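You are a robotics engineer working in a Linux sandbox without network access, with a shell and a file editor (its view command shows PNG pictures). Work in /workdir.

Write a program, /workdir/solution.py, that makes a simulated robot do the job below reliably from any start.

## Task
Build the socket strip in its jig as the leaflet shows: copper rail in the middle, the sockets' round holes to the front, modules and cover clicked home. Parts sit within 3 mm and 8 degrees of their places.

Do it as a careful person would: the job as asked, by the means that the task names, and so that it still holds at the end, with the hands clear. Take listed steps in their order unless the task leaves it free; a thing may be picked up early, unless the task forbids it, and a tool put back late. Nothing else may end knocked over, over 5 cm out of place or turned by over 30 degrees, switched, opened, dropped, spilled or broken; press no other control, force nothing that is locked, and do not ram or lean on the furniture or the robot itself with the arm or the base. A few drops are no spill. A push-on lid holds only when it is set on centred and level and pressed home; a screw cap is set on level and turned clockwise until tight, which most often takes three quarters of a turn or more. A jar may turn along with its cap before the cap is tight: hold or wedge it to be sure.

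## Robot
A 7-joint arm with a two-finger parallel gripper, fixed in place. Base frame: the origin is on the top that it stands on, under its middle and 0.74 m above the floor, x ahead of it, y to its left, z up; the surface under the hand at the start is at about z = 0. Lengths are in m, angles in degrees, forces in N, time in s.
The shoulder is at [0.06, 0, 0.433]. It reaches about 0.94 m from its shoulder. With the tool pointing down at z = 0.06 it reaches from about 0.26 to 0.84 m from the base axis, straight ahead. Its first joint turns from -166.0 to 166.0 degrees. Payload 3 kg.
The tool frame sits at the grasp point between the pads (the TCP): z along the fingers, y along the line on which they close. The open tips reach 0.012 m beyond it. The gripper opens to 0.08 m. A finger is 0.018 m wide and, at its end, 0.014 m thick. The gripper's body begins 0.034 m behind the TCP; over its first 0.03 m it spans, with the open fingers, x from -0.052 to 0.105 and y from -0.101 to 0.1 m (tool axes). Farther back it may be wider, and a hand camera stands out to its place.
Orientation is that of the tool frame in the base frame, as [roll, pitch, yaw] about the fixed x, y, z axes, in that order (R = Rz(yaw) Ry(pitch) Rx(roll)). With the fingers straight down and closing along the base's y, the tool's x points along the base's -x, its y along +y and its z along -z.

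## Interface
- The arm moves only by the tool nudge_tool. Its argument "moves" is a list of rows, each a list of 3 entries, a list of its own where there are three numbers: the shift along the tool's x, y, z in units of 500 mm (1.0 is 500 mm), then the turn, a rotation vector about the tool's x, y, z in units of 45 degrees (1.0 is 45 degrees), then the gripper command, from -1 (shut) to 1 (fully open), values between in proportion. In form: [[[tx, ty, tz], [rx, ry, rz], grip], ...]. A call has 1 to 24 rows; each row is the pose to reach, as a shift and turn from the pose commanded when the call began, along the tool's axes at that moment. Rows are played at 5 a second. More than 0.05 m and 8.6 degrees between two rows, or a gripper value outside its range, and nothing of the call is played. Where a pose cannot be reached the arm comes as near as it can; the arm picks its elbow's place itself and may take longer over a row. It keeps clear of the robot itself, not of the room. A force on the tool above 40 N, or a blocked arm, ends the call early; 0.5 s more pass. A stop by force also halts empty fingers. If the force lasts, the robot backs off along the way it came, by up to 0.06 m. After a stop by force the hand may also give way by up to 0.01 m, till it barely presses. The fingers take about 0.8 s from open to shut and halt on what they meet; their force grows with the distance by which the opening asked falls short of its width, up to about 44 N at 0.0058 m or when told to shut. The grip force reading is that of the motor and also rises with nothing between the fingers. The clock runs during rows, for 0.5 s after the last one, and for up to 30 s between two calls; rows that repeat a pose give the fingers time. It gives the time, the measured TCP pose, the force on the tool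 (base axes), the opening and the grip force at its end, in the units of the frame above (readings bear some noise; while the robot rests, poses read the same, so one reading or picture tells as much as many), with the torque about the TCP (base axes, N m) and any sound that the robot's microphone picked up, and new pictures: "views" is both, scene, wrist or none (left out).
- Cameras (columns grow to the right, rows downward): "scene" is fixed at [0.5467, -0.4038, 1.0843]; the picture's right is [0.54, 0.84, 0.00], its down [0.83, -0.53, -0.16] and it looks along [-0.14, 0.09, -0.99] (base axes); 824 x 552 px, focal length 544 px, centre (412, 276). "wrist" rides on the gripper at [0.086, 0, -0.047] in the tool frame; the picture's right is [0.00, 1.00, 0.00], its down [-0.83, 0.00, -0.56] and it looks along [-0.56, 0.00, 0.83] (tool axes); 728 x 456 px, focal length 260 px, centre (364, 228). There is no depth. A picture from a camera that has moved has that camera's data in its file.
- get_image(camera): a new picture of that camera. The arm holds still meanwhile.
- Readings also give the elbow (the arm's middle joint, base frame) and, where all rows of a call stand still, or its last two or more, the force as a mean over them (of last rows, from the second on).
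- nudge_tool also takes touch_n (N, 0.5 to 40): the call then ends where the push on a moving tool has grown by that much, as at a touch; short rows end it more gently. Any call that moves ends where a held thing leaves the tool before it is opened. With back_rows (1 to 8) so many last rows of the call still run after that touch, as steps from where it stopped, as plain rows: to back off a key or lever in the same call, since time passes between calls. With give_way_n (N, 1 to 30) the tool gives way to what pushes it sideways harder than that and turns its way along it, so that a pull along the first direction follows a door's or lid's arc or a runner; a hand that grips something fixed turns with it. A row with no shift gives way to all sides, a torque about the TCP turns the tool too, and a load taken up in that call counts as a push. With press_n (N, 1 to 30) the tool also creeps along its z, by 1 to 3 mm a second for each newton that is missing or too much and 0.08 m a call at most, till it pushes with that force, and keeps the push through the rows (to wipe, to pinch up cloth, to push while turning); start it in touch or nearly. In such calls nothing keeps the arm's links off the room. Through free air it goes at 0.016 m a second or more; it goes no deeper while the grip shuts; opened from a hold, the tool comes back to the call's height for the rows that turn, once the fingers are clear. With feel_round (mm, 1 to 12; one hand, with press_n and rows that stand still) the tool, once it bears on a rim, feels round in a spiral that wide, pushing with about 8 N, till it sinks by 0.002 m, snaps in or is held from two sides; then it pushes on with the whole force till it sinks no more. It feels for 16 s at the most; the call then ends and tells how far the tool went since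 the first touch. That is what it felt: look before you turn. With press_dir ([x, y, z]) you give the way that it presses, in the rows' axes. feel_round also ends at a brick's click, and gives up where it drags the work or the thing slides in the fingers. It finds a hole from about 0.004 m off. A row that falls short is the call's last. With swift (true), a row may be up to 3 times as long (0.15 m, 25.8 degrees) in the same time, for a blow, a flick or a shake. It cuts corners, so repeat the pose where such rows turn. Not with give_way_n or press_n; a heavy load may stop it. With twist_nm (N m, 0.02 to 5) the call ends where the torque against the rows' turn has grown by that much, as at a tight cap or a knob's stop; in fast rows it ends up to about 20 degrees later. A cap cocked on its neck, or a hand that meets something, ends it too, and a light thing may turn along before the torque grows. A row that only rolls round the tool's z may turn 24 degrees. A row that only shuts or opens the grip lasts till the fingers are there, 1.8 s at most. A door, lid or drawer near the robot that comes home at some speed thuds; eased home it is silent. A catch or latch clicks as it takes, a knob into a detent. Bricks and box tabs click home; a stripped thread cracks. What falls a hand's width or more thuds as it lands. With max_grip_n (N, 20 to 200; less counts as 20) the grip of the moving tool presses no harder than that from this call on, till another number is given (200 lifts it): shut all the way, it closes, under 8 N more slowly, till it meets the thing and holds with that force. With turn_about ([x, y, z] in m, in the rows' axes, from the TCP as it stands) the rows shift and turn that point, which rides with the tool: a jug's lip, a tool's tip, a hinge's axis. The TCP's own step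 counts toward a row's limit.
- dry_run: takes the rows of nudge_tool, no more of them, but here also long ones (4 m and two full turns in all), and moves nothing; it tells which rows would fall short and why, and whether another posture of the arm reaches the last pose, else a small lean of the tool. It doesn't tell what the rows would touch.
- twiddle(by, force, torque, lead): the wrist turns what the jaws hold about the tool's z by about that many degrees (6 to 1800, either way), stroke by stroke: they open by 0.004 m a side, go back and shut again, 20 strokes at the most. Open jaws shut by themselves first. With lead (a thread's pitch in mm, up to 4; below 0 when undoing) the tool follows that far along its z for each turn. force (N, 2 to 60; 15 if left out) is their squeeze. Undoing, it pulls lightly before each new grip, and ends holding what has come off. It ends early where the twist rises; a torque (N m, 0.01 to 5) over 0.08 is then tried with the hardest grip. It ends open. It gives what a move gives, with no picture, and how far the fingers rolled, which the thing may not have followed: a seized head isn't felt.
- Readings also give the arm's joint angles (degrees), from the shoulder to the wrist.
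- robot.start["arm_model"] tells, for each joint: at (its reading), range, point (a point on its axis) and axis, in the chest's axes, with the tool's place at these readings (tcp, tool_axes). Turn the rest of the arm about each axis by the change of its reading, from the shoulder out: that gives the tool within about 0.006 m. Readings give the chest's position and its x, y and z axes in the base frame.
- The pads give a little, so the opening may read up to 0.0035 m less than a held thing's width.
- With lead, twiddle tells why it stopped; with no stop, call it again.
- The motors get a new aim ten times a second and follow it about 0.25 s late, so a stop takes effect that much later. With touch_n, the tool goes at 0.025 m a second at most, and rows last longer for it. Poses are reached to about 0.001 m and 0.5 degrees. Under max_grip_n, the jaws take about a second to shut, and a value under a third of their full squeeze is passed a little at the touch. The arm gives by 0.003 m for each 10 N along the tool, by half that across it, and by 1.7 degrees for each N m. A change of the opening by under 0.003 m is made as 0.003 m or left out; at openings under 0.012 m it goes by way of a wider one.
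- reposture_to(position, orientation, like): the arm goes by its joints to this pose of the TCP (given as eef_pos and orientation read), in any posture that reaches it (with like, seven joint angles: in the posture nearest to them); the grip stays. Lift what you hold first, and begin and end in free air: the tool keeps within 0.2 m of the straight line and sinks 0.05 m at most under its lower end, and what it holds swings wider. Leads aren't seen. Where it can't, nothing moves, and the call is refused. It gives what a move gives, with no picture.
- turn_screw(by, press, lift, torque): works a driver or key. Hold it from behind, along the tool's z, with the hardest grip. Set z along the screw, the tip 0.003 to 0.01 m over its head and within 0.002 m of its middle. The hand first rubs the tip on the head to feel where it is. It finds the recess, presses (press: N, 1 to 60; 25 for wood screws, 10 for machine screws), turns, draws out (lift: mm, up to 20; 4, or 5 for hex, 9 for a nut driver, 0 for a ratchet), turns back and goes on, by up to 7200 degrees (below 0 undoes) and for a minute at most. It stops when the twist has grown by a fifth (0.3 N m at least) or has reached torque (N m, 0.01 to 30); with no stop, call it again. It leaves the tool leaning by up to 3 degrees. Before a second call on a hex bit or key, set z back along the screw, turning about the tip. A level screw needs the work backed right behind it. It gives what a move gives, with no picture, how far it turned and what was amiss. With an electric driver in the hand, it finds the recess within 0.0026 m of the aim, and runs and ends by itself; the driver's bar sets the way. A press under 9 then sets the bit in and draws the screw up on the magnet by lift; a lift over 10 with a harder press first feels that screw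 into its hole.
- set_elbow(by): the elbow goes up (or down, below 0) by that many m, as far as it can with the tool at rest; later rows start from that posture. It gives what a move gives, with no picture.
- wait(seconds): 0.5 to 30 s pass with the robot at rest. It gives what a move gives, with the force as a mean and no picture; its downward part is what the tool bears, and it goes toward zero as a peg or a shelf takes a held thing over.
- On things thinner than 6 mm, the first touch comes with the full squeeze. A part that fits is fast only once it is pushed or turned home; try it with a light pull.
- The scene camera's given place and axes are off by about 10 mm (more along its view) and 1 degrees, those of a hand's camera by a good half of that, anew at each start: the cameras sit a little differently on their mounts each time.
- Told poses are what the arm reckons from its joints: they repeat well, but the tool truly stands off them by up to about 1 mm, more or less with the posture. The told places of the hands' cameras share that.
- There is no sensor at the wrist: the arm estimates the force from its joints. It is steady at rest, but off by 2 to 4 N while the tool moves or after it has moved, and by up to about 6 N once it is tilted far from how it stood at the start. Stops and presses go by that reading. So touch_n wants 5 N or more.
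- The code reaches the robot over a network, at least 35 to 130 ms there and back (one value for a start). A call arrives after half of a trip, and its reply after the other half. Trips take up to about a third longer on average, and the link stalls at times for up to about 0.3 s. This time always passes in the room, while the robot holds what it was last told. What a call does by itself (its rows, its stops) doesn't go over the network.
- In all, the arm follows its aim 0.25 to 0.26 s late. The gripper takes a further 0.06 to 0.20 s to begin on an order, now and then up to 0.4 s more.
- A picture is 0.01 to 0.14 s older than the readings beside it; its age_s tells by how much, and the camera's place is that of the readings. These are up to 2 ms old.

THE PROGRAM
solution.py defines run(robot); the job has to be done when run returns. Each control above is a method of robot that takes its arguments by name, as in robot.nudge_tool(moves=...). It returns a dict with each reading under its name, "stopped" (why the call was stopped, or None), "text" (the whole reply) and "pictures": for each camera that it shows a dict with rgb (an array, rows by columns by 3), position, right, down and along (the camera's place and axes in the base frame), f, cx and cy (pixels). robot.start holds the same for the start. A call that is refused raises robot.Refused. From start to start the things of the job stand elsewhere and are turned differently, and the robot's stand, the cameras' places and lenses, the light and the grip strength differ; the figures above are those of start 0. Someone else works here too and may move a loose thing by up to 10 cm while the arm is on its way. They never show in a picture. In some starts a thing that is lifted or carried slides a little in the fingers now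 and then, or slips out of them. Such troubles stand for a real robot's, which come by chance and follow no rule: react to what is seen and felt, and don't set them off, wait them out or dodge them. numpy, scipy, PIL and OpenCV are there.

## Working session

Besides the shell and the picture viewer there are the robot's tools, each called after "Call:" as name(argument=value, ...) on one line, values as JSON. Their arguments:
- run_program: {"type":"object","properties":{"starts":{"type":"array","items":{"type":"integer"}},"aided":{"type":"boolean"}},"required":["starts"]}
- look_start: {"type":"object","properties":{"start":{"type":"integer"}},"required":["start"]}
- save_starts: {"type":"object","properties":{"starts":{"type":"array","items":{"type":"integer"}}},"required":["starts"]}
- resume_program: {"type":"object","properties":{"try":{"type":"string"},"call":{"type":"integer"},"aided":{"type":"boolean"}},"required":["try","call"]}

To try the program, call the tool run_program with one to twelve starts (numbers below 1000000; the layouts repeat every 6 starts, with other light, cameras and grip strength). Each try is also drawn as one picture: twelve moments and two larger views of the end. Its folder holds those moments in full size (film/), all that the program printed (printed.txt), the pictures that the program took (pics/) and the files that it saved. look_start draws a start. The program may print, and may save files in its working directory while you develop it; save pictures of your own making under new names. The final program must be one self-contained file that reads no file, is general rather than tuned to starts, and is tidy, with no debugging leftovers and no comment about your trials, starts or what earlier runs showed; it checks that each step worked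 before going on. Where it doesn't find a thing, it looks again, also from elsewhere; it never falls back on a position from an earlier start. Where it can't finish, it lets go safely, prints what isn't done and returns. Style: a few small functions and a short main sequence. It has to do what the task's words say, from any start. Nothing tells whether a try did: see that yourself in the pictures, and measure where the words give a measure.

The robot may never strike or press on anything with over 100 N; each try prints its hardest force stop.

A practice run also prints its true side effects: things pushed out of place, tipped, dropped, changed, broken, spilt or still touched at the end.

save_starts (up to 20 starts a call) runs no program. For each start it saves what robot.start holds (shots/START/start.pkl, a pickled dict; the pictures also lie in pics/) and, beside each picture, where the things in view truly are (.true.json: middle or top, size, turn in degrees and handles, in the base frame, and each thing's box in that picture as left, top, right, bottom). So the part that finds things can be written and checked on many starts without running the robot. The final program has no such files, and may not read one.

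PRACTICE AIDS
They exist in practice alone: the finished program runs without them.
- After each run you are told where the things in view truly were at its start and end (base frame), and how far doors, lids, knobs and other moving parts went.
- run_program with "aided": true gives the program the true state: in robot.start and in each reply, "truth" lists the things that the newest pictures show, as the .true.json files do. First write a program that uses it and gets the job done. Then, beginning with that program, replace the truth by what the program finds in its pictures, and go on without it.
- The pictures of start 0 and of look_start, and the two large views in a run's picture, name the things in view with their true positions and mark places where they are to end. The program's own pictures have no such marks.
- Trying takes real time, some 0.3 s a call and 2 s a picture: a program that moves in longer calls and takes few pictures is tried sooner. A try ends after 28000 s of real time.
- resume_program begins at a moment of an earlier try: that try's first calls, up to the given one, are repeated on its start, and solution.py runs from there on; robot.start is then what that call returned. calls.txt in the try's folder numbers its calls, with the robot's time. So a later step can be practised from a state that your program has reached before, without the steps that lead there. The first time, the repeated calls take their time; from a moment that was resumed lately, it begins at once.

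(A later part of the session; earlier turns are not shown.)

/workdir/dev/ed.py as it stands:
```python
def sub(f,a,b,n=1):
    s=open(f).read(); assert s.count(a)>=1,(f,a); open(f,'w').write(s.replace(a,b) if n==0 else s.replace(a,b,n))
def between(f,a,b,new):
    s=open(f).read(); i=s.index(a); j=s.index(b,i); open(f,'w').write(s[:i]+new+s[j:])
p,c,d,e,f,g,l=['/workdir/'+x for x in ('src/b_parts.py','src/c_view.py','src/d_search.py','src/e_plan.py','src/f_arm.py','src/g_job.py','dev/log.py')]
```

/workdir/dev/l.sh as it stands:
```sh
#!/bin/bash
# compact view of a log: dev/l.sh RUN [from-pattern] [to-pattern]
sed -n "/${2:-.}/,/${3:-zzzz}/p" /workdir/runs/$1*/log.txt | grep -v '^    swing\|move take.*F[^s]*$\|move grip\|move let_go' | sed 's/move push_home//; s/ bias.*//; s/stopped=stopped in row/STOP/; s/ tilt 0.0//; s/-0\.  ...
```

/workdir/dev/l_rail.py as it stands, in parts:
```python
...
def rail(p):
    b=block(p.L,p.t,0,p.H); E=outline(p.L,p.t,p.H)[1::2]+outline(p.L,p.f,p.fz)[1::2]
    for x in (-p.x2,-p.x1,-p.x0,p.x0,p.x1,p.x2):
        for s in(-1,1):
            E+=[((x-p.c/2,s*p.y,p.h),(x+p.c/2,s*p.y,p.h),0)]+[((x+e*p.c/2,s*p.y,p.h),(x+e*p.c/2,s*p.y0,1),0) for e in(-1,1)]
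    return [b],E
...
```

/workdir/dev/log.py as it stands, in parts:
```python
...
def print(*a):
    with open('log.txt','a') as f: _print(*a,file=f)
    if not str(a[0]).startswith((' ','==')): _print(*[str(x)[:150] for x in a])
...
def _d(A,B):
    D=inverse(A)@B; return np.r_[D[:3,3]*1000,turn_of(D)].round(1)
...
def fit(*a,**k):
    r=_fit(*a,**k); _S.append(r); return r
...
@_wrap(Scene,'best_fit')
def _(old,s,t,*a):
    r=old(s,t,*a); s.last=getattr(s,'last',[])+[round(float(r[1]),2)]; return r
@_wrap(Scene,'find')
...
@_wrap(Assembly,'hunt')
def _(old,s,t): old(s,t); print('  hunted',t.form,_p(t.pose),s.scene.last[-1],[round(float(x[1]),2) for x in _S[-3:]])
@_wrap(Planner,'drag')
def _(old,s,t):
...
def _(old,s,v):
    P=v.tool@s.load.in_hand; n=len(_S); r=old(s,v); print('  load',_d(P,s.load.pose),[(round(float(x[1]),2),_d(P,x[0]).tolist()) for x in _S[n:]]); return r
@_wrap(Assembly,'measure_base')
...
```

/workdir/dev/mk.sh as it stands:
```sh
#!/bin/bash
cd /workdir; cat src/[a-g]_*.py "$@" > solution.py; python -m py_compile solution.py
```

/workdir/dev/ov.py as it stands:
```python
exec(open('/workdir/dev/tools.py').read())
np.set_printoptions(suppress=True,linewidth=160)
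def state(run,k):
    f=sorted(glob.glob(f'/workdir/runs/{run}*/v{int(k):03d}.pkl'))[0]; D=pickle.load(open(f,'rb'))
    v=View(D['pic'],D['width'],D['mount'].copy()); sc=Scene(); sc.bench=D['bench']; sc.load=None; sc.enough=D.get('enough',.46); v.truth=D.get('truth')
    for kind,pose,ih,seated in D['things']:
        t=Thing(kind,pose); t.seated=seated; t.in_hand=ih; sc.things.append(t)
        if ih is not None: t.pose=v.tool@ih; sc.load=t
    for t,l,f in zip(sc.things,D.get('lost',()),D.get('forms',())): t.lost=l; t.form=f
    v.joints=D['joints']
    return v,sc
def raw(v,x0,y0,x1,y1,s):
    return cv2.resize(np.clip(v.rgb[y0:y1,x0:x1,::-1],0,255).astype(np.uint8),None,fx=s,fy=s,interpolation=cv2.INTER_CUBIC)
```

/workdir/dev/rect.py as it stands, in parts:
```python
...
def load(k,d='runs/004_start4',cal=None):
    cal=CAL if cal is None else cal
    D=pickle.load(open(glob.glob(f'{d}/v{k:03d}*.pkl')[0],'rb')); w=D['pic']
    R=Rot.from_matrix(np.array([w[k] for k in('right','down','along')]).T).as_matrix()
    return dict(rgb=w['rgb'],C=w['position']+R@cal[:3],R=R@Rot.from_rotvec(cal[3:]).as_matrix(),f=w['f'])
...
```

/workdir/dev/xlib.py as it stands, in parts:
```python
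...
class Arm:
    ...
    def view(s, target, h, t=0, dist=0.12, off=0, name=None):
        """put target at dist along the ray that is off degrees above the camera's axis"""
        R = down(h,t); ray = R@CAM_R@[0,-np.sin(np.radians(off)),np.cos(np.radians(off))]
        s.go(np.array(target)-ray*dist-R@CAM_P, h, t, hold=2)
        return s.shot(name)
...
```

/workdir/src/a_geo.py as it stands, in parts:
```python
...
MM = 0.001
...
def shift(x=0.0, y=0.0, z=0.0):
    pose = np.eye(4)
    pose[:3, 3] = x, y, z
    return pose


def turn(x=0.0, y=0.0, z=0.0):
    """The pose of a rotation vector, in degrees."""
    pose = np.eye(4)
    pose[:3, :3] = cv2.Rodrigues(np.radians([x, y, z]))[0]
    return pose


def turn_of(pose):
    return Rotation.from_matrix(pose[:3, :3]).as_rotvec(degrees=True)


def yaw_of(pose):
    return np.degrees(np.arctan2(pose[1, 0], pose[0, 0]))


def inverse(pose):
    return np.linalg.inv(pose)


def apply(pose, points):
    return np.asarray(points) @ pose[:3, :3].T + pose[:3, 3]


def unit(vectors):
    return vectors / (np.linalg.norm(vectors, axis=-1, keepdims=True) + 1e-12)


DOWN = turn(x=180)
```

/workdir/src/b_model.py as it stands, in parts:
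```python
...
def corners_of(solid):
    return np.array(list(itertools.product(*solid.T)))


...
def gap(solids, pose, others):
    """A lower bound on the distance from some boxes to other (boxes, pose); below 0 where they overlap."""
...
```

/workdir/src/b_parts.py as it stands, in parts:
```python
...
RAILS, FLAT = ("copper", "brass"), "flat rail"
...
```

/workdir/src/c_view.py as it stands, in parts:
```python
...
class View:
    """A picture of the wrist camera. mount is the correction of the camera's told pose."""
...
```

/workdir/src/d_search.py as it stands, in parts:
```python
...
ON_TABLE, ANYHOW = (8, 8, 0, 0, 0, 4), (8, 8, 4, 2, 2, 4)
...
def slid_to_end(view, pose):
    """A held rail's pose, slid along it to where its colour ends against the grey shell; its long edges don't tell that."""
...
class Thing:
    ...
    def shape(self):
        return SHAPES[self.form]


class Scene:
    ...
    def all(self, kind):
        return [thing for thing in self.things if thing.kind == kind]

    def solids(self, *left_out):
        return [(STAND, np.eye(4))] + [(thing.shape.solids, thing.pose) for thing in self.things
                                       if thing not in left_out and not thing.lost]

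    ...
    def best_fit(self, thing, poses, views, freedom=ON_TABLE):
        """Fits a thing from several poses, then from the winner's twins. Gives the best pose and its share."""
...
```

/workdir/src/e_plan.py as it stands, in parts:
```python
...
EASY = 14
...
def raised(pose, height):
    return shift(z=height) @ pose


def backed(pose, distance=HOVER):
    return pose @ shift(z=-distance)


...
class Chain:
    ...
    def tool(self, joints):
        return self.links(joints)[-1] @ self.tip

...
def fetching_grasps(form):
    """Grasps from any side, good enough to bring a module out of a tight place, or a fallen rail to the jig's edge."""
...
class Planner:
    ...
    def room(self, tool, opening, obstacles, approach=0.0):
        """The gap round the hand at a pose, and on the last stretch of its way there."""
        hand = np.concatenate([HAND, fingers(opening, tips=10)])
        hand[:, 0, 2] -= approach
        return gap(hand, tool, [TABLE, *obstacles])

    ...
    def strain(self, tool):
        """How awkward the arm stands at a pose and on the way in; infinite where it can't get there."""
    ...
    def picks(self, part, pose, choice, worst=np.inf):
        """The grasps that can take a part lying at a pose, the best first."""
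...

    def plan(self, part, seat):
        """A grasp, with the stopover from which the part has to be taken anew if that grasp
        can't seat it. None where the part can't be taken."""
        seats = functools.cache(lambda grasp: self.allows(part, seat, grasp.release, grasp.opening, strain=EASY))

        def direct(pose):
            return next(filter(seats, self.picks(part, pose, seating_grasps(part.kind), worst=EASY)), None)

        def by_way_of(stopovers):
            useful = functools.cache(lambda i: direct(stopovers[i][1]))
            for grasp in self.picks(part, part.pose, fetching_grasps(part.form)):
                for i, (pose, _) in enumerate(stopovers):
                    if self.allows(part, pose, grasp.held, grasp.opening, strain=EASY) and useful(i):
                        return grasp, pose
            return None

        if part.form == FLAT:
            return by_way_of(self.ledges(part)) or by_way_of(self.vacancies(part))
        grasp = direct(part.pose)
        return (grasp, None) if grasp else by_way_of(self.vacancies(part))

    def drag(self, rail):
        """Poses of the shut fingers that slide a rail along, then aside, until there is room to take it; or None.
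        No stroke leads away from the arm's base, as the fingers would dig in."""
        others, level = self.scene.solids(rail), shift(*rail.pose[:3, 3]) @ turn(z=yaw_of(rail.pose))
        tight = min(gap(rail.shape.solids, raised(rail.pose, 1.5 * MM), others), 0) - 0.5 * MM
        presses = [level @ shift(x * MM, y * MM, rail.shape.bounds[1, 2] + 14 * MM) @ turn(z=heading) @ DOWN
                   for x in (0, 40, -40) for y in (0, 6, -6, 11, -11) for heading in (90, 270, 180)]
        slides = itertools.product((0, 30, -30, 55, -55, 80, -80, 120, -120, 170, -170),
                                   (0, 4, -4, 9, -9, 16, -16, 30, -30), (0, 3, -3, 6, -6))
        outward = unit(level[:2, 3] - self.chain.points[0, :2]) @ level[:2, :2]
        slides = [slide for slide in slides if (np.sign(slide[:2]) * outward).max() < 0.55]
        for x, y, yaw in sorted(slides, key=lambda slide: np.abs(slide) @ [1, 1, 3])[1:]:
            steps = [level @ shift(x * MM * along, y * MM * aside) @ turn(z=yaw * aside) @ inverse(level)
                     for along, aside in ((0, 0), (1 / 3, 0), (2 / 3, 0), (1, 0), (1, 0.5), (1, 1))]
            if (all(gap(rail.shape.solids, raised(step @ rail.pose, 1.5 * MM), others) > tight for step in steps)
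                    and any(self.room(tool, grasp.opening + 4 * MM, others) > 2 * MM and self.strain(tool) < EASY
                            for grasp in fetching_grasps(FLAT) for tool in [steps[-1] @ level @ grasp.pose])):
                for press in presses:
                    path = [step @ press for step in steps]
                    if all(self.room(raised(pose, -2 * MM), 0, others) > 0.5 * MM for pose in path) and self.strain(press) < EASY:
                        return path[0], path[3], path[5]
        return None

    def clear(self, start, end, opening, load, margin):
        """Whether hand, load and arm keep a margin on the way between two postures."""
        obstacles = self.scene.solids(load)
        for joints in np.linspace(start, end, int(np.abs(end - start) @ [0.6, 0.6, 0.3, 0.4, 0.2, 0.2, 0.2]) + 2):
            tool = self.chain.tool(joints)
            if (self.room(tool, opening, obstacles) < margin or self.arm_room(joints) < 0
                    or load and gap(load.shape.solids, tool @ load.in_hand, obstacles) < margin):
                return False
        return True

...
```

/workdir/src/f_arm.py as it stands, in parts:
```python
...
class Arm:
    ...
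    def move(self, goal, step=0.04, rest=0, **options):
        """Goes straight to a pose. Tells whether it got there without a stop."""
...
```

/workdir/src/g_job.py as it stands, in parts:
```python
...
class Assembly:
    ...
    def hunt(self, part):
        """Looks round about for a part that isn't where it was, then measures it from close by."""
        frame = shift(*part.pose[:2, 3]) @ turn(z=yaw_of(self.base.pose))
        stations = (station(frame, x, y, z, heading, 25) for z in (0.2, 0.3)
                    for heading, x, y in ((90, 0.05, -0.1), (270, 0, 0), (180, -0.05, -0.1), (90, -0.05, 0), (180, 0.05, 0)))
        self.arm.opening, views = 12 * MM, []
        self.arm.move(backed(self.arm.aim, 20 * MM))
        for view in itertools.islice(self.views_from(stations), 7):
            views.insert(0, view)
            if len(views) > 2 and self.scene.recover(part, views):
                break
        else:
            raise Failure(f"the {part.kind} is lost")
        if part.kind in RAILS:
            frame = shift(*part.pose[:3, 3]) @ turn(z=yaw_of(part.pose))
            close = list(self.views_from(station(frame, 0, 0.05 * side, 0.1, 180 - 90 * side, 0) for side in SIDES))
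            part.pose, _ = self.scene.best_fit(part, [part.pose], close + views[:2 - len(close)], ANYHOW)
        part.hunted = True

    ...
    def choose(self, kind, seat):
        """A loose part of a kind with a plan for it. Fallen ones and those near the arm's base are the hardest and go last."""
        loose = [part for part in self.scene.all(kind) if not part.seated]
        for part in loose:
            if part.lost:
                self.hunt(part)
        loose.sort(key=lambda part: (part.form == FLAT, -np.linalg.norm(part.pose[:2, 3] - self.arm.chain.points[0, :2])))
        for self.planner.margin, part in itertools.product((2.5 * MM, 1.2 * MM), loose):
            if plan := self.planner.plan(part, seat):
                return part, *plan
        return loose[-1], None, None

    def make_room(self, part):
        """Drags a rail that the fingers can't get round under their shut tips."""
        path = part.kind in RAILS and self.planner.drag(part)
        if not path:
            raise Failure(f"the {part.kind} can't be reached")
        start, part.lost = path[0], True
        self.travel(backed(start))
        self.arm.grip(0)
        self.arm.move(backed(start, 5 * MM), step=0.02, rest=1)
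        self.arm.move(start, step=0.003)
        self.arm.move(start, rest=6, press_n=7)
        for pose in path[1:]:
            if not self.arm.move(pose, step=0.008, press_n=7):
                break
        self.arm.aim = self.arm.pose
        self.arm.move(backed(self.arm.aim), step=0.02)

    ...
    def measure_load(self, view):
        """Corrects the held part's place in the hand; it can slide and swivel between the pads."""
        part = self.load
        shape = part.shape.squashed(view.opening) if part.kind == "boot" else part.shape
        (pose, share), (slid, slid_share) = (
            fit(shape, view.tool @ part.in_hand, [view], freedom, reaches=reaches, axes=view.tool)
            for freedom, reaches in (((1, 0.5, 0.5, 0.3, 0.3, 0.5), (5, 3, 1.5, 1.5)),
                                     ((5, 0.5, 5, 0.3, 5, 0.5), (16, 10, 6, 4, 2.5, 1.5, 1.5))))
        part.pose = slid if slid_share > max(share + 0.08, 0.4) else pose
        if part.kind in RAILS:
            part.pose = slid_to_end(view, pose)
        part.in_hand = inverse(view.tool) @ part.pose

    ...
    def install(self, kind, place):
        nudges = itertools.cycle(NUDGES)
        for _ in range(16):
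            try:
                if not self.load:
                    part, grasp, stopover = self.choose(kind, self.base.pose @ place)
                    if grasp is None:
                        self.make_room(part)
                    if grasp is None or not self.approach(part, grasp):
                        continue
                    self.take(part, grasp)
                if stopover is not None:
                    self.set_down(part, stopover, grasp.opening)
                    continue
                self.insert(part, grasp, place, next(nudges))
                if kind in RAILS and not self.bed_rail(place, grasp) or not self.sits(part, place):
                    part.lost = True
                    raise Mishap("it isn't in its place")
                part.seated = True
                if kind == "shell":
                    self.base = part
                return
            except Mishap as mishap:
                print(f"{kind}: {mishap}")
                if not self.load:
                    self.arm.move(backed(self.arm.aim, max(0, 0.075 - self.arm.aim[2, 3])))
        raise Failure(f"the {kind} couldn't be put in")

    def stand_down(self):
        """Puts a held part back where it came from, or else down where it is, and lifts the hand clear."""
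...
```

View /tmp/a.png

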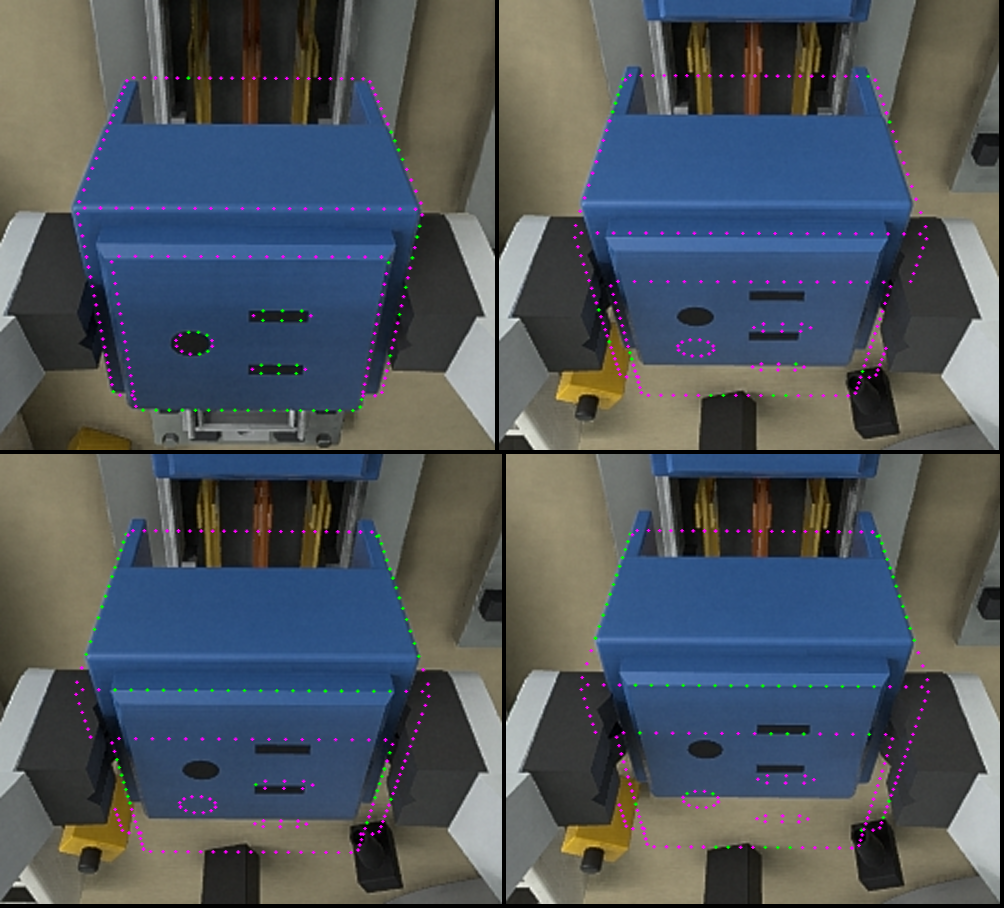

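```bash
cd /workdir; cat > /tmp/t.py <<'EOF'
exec(open('/workdir/dev/ov.py').read())
import collections
N={'shell':'shell','cover':'cover','boot':'boot'}
rows=[]
for run in sorted(glob.glob('/workdir/runs/0[12][0-9]_*')+glob.glob('/workdir/runs/03[2-9]_*')):
    for f in sorted(glob.glob(run+'/v*.pkl')):
        D=pickle.load(open(f,'rb'))
        if not D.get('truth') or 'things' not in D: continue
        h=[t for t in D['things'] if t[2] is not None]
        if not h: continue
        kind,_,ih,_=h[0]; v=View(D['pic'],D['width'],D['mount']); P=v.tool@ih
        c=apply(P,[0,0,{'shell':.007,'cover':.016,'copper':.0065,'brass':.0065,'boot':.014}.get(kind,.018)])
        T=[x for x in D['truth'] if kind in x['name']]
        if not T: continue
        x=min(T,key=lambda x:np.linalg.norm(np.subtract(x['centre'],c)))
        d=(np.subtract(x['centre'],c))*1000
        if np.linalg.norm(d)>40: continue
        rows.append((os.path.basename(run),int(f[-7:-4]),kind,d,x['tilt'],v.tool[:3,:3]))
pickle.dump(rows,open('/tmp/rows.pkl','wb'))
by=collections.defaultdict(list)
for r in rows: by[r[2]].append(r[3]@r[5])
med={k:np.median(v,axis=0) for k,v in by.items()}
print({k:(len(by[k]),m.round(1)) for k,m in med.items()})
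for r in rows:
    e=r[3]@r[5]-med[r[2]]
    if abs(e[2])>1.8 or abs(e[0])>2.8 or r[4]>2: print(r[0],r[1],r[2],e.round(1),r[4])
EOF
python /tmp/t.py | cut -c1-400 | head -70
```

```text
{'shell': (28, array([-8.3,  0.1,  0.5])), 'copper': (24, array([ 0.3,  0.3, -0.1])), 'brass': (43, array([-0.2,  0.1, -0.2])), 'socket': (59, array([0.1, 0.3, 0.3])), 'charger': (9, array([-0.9,  0. ,  0.4])), 'surge': (9, array([0.4, 0.3, 0.1])), 'switch': (8, array([-0.2,  0.3, -1.4])), 'breaker': (8, array([-0.3,  0.2, -1.8])), 'boot': (14, array([12. ,  0.2, -0.5])), 'cover': (8, array([-0.8,
021_start25 40 charger [ 2.9 -0.1  0.3] 0
021_start25 52 breaker [3.4 0.  0.4] 0
021_start25 59 cover [ 3.2  0.1 -0.7] 0
035_start1 53 socket [0.  1.3 4.3] 1
035_start1 54 socket [0.5 1.9 4.2] 0
035_start1 55 socket [0.6 1.7 7.7] 1
035_start1 56 socket [0.4 2.  7.5] 1
035_start1 57 socket [0.4 1.6 7.5] 1
035_start1 58 socket [0.  1.8 6.9] 1
035_start1 59 socket [0.4 2.1 6.7] 1
035_start1 60 socket [0.4 1.7 6.9] 1
035_start1 61 socket [0.5 2.3 6.6] 1
```

```bash
cd /workdir; F='hunted\| drag\| plan\|DROP\|make_room\|set_down\|copper:'; W=200 dev/l.sh 035_start4 '== copper' | grep "$F" | sed 's/ tilt 0.0//g; s/ \[0\.[0-9]*, 0\.[0-9]*, 0\.[0-9]*\]$//; s/ w0.0 g.*//' | tail -22; for s in 0 2 4 5 7; do python - <<EOF
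import re
L=open('/workdir/runs/034_start$s/log.txt').read().split('\n')
for i,l in enumerate(L):
    if l.startswith('  plan') and 'via' in l and ',8.0) yaw' in l.split('via')[1]:
        way=re.search(r'\((\d+, -?\d+, -?\d+, -?\d+)\)',l)[1]
        sd=[x for x in L[i:] if 'move set_down' in x][1]
        j=[k for k in range(i,len(L)) if 'hunted' in L[k]][0]
        tr=[x for x in L[i:j] if 'TRUTH' in x][-3:]
        via=[float(a) for a in re.search(r'via \((.*?)\) yaw (\S+)',l).group(1).split(',')]
        t=min(tr,key=lambda x:sum((a*1000-b)**2 for a,b in zip(eval(re.search(r'\[.*?\]',x)[0]),via)))
        print($s,way,l.split('via')[1][:32],re.search(r'\[.*?\]',sd)[0],re.search(r' w\S+',sd)[0],'->',t.split('rail')[1][:42])
EOF
done
```

```text
 move make_room [-0.2 0.7 0.3 0 0.4 0.3] t780 F[-3.9, 2.7, 5.8]
 move make_room [-0.2 0.7 0.3 0 0.4 0.3] t781 F[-5.0, 3.3, 8.4]
 move make_room [-0.5 0.7 0.3 0 0.3 0.2] t782 F[-4.3, 2.7, 9.2]
 move make_room [ 0.3 -0.9 2.1 0 0. 0. ] t783 F[-1.8, 0.6, -1.9]
 hunted flat rail (565.6,-269.6,0.0) yaw 0.5 tilt 0.4 0.53
 plan copper (565.6,-269.6,0.0) yaw 0.5 tilt 0.4 None 1.2 44s
 drag ['(565.6,-269.6,16.8) yaw 90.5', '(565.6,-269.6,16.8) yaw 90.5', '(565.6,-269.6,16.8) yaw 93.5'] 1s
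 move make_room [-0.1 -0.1 -0.5 -0.1 0 0.1] t822 F[0.3, -1.5, 3.5]
 move make_room [-0.1 0 -0.1 -0.1 0 0.1] t823 F[0.4, -0.3, 3.5]
 move make_room [-0.1 0.1 0.2 0. 0 0.1] t825 F[-0.4, 0.2, 6.7]
 move make_room [-0.1 0 0.2 0. 0 0.1] t826 F[-0.5, 0.3, 6.6]
 move make_room [-0.1 0.2 0.2 0 0. 0 ] t827 F[-1.0, 0.0, 5.8]
 move make_room [ 0.2 -0.4 1.8 0. 0 0. ] t828 F[-0.1, -0.4, -0.6]
 hunted flat rail (565.5,-269.5,0.1) yaw 0.5 tilt 1.0 0.52
 plan copper (565.5,-269.5,0.1) yaw 0.5 tilt 1.0 None 1.2 43s
 drag ['(565.5,-269.5,16.9) yaw 90.5', '(565.5,-269.5,16.9) yaw 90.5', '(565.5,-269.5,16.9) yaw 93.5'] 1s
 move make_room [ 1.1 0. -0.1 0.1 0.4 0. ] t867 F[-2.8, 1.5, 1.3]
 move make_room [ 0.1 0.1 -0.2 0.1 0.4 0. ] t868 F[-2.6, 0.8, 3.2]
 move make_room [ 0.1 0.2 0. 0 0.3 0. ] t870 F[-4.3, 1.6, 7.2]
 move make_room [ 0.1 0.2 0. 0 0.3 0. ] t871 F[-4.3, 1.6, 7.3]
 move make_room [ 0.4 0.1 0.1 0. 0.1 -0.1] t872 F[-4.4, 1.6, 7.0]
 move make_room [ 0.2 0.1 1.5 0 0.1 0.1] t873 F[1.1, 0.1, -1.2]
0 180, 0, 0, -95  (596.0,-248.3,8.0) yaw 180.0 ti [ 0.7 -0.3 -0.7  0.1 -0.2  0.3]  w11.6 ->  [0.595, -0.256, 0.007] 0.0 tilt 0 [0.0, 0
0 180, 0, 0, -35  (249.8,-229.6,8.0) yaw 90.0 til [-0.1 -0.4 -5.7  0.   0.  -0.3]  w11.6 ->  [0.244, -0.229, 0.006] 90.0 tilt 50 [0.0,
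0 180, 0, 0, 35  (626.0,-151.3,8.0) yaw -0.0 til [-0.3  0.7 -1.4 -0.   0.6  0.2]  w11.6 ->  [0.624, -0.144, 0.007] 0.0 tilt 0 [0.0, 0
0 180, 0, 0, 80  (581.0,-151.3,8.0) yaw -0.0 til [ 0.6  0.4 -2.1 -0.2  0.8 -0.2]  w3.6 ->  [0.572, -0.143, 0.002] 179.0 tilt 90 [0.0
0 180, 0, 0, -95  (596.0,-248.3,8.0) yaw 180.0 ti [ 0.5  0.2 -1.7 -0.3 -0.1 -0.2]  w11.6 ->  [0.594, -0.256, 0.007] -180.0 tilt 0 [0.0
2 0, 0, 0, 80  (197.0,-249.1,8.0) yaw 90.0 til [-0.4  0.4 -0.7  0.4 -0.3  0.2]  w12.2 ->  [0.194, -0.25, 0.006] -90.0 tilt 50 [0.0,
2 180, 0, 0, -65  (197.0,-264.1,8.0) yaw 90.0 til [ 0.5 -0.7 -1.1  0.1 -0.1  0.1]  w11.9 ->  [0.191, -0.265, 0.007] -90.0 tilt 0 [0.0,
4 180, 0, 0, -35  (250.3,-229.1,8.0) yaw 90.0 til [-0.3  0.2 -0.2 -0.4  0.1 -0. ]  w11.7 ->  [0.245, -0.23, 0.006] 90.0 tilt 46 [0.0, 
4 180, 0, 0, -35  (250.3,-229.1,8.0) yaw 90.0 til [ 0.3  0.9 -1.6 -0.  -0.1 -0.1]  w11.7 ->  [0.241, -0.229, 0.007] 90.0 tilt 0 [0.0, 
5 180, 0, 0, -80  (199.7,-265.9,8.0) yaw 89.8 til [-0.   0.  -0.2 -0.1 -0.1  0.1]  w12.2 ->  [0.191, -0.264, 0.007] 90.0 tilt 0 [0.0, 
7 180, 0, 0, 95  (249.6,-624.4,8.0) yaw -90.1 ti [-0.8  0.4 -0.1 -0.2  0.1  0.6]  w11.8 ->  [0.252, -0.626, 0.006] -90.0 tilt 47 [0.0
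7 180, 0, 0, -35  (152.6,-624.2,8.0) yaw 89.9 til [  0.6  -0.4 -18.3   0.2  -0.2  -0.3]  w12.1 ->  [0.136, -0.626, 0.002] 90.0 tilt 90 [0.0,
7 180, 0, 0, 35  (249.6,-624.4,8.0) yaw -90.1 ti [ 0.3  0.3 -1.6  0.1 -0.1 -0. ]  w11.8 ->  [0.256, -0.624, 0.007] 90.0 tilt 0 [0.0, 
```

```bash
cd /workdir; cat > /tmp/e.py <<'EOF'
exec(open('/workdir/dev/ed.py').read())
between(g,'        (pose, share), (slid, slid_share) = (','        part.in_hand = inverse(view.tool) @ part.pose','''        held = view.tool @ part.in_hand
        pose, share = fit(shape, held, [view], (1, 0.5, 0.5, 0.3, 0.3, 0.5), reaches=(5, 3, 1.5, 1.5), axes=view.tool)
        if part.kind in RAILS:
            part.pose = slid_to_end(view, pose)
        else:
            slid, slid_share = max((fit(shape, raised(held, -drop * MM), [view], (4, 0.5, 2, 0.3, 4, 0.5), axes=view.tool,
                                        reaches=(reach, 6, 4, 2.5, 1.5, 1.5))
                                    for drop in range(-2, 13, 2) for reach in (6, 14)), key=lambda result: result[1])
            part.pose = slid if slid_share > max(share + 0.08, 0.8 * self.scene.enough) else pose
''')
sub(g,'''            part.pose, _ = self.scene.best_fit(part, [part.pose], close + views[:2 - len(close)], ANYHOW)
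''','''            leaning = [raised(frame @ turn(z=yaw) @ turn(x=-45), 3 * MM) for yaw in (0, 180) if part.form == FLAT]
            part.pose, _ = self.scene.best_fit(part, [part.pose, *leaning], close + views[:2 - len(close)], ANYHOW)
''')
between(e,'    def drag(self, rail):','    def clear(','''    def drag(self, rail, seat):
        """Poses of the shut fingers that slide a rail along, then aside, until there is room to take it; or None.
        No stroke leads away from the arm's base, as the fingers would dig in."""
        others, level = self.scene.solids(rail), shift(*rail.pose[:2, 3]) @ turn(z=yaw_of(rail.pose))
        tight = min(gap(rail.shape.solids, raised(rail.pose, 1.5 * MM), others), 0) - 0.5 * MM
        top = apply(rail.pose, corners_of(rail.shape.bounds))[:, 2].max()
        presses = [level @ shift(x * MM, y * MM, top + 14 * MM) @ turn(z=heading) @ DOWN
                   for x in (0, 40, -40) for y in (0, 6, -6, 11, -11) for heading in (90, 270, 180)]
        outward = unit(level[:2, 3] - self.chain.points[0, :2]) @ level[:2, :2]
        slides = itertools.product((0, 30, -30, 55, -55, 80, -80, 120, -120, 170, -170),
                                   (0, 4, -4, 9, -9, 16, -16, 30, -30), (0, 3, -3, 6, -6))
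        slides = [slide for slide in slides if any(slide[:2]) and (np.sign(slide[:2]) * outward).max() < 0.55]
        for x, y, yaw in sorted(slides, key=lambda slide: np.abs(slide) @ [1, 1, 4]):
            steps = [level @ shift(x * MM * along, y * MM * aside) @ turn(z=yaw * aside) @ inverse(level)
                     for along, aside in ((0, 0), (1 / 3, 0), (2 / 3, 0), (1, 0), (1, 0.5), (1, 1))]
            if any(gap(rail.shape.solids, raised(step @ rail.pose, 1.5 * MM), others) < tight for step in steps):
                continue
            paths = ([step @ press for step in steps] for press in presses)
            paths = (path for path in paths if all(self.room(raised(pose, -2 * MM), 0, others) > 0.5 * MM for pose in path))
            if self.plan(rail, steps[-1] @ shift(z=rail.pose[2, 3]) @ level, seat):
                if path := next((path for path in paths if self.strain(path[0]) < EASY), None):
                    return path[0], path[3], path[5]
        return None

''')
sub(e,'''    def plan(self, part, seat):
        """A grasp, with the stopover from which the part has to be taken anew if that grasp
        can't seat it. None where the part can't be taken."""''','''    def plan(self, part, origin, seat):
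        """A grasp for a part lying at origin, with the stopover from which the part has to be taken
        anew if that grasp can't seat it. None where the part can't be taken."""''')
sub(e,'for grasp in self.picks(part, part.pose, fetching_grasps(part.form)):','for grasp in self.picks(part, origin, fetching_grasps(part.form)):')
sub(e,'grasp = direct(part.pose)','grasp = direct(origin)')
sub(g,'self.planner.plan(part, seat)','self.planner.plan(part, part.pose, seat)')
sub(g,'def make_room(self, part):','def make_room(self, part, seat):')
sub(g,'''        path = part.kind in RAILS and self.planner.drag(part)
''','''        self.planner.margin = 2.5 * MM
        path = part.kind in RAILS and self.planner.drag(part, seat)
''')
sub(g,'self.make_room(part)','self.make_room(part, self.base.pose @ place)')
sub(g,'        for _ in range(16):','        for attempt in range(20):')
sub(g,'''                    self.arm.move(backed(self.arm.aim, max(0, 0.075 - self.arm.aim[2, 3])))
''','''                    self.arm.move(backed(self.arm.aim, max(0, 0.075 - self.arm.aim[2, 3])))
                elif attempt % 4 == 3 and kind not in RAILS:
                    stopover = part.origin
''')
sub(l,"""def _(old,s,t):
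    t0=time.time(); r=old(s,t); print('  drag'""","""def _(old,s,t,*a):
    t0=time.time(); r=old(s,t,*a); print('  drag'""")
sub(l,"[(round(float(x[1]),2),_d(P,x[0]).tolist()) for x in _S[n:]]","round(_S[n][1],2),[(round(float(x[1]),2),_d(P,x[0]).tolist()) for x in sorted(_S[n+1:],key=lambda r:-r[1])[:1]]")
EOF
python /tmp/e.py; cat > /tmp/t.py <<'EOF'
exec(open('/workdir/dev/ov.py').read())
for f in ('f_arm','g_job'): exec(open(f'/workdir/src/{f}.py').read())
import time
rows=pickle.load(open('/tmp/rows.pkl','rb'))
def ml(run,k,off=np.eye(4)):
    v,sc=state(run,k); J=Assembly.__new__(Assembly); J.scene=sc; J.load=t=sc.load; P=t.pose
    t.in_hand=inverse(v.tool)@off@P; J.measure_load(v); D=inverse(P)@t.pose
    return np.r_[D[:3,3]*1000,turn_of(D)].round(1)
for k in (53,55,61): print(k,ml('035_start1',k))
import collections; E=collections.defaultdict(list)
t0=time.time()
for r in rows:
    if r[2] in RAILS or not r[0].startswith('021_start2') or int(r[0][-1])%2: continue
    a=ml(r[0],r[1]); b=ml(r[0],r[1],shift(z=.0045)); E[r[2]].append(np.r_[a,b-a])
for k,v in E.items(): print(k,len(v),np.abs(v).max(0))
print(time.time()-t0)
for run,k in (('035_start4',25),):
    pass
EOF
python /tmp/t.py
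```

```text
53 [ 0.3 -0.5 -4.5  0.   0.4 -0. ]
55 [-0.4 -0.  -8.3 -0.   0.8 -0.1]
61 [-0.4 -0.  -7.4  0.   1.4 -0.1]
shell 4 [0.4 0.3 0.4 0.1 0.4 0.3 0.  0.  0.1 0.1 0.1 0. ]
socket 12 [0.9 0.2 0.8 0.1 0.2 0.3 0.3 0.1 0.1 0.  0.2 0.1]
charger 3 [0.5 0.3 0.6 0.1 0.1 0.1 0.8 0.1 0.2 0.1 0.7 0. ]
surge 3 [0.9 0.2 0.7 0.1 1.2 0.1 0.1 0.1 0.2 0.  0.9 0. ]
switch 3 [0.4 0.2 0.6 0.1 0.1 0.1 0.3 0.1 0.2 0.1 0.8 0.1]
breaker 3 [0.7 0.2 0.4 0.1 0.2 0.1 0.4 0.  0.1 0.  1.1 0. ]
boot 3 [0.4 0.2 0.4 0.1 0.1 0.3 1.2 0.1 1.9 0.  2.  0.2]
cover 3 [0.5 0.5 0.7 0.1 0.3 0.3 0.  0.  0.1 0.  0.1 0.1]
13.911521673202515
```

```bash
cd /workdir; dev/mk.sh dev/log.py
```

```text
(no output)
```

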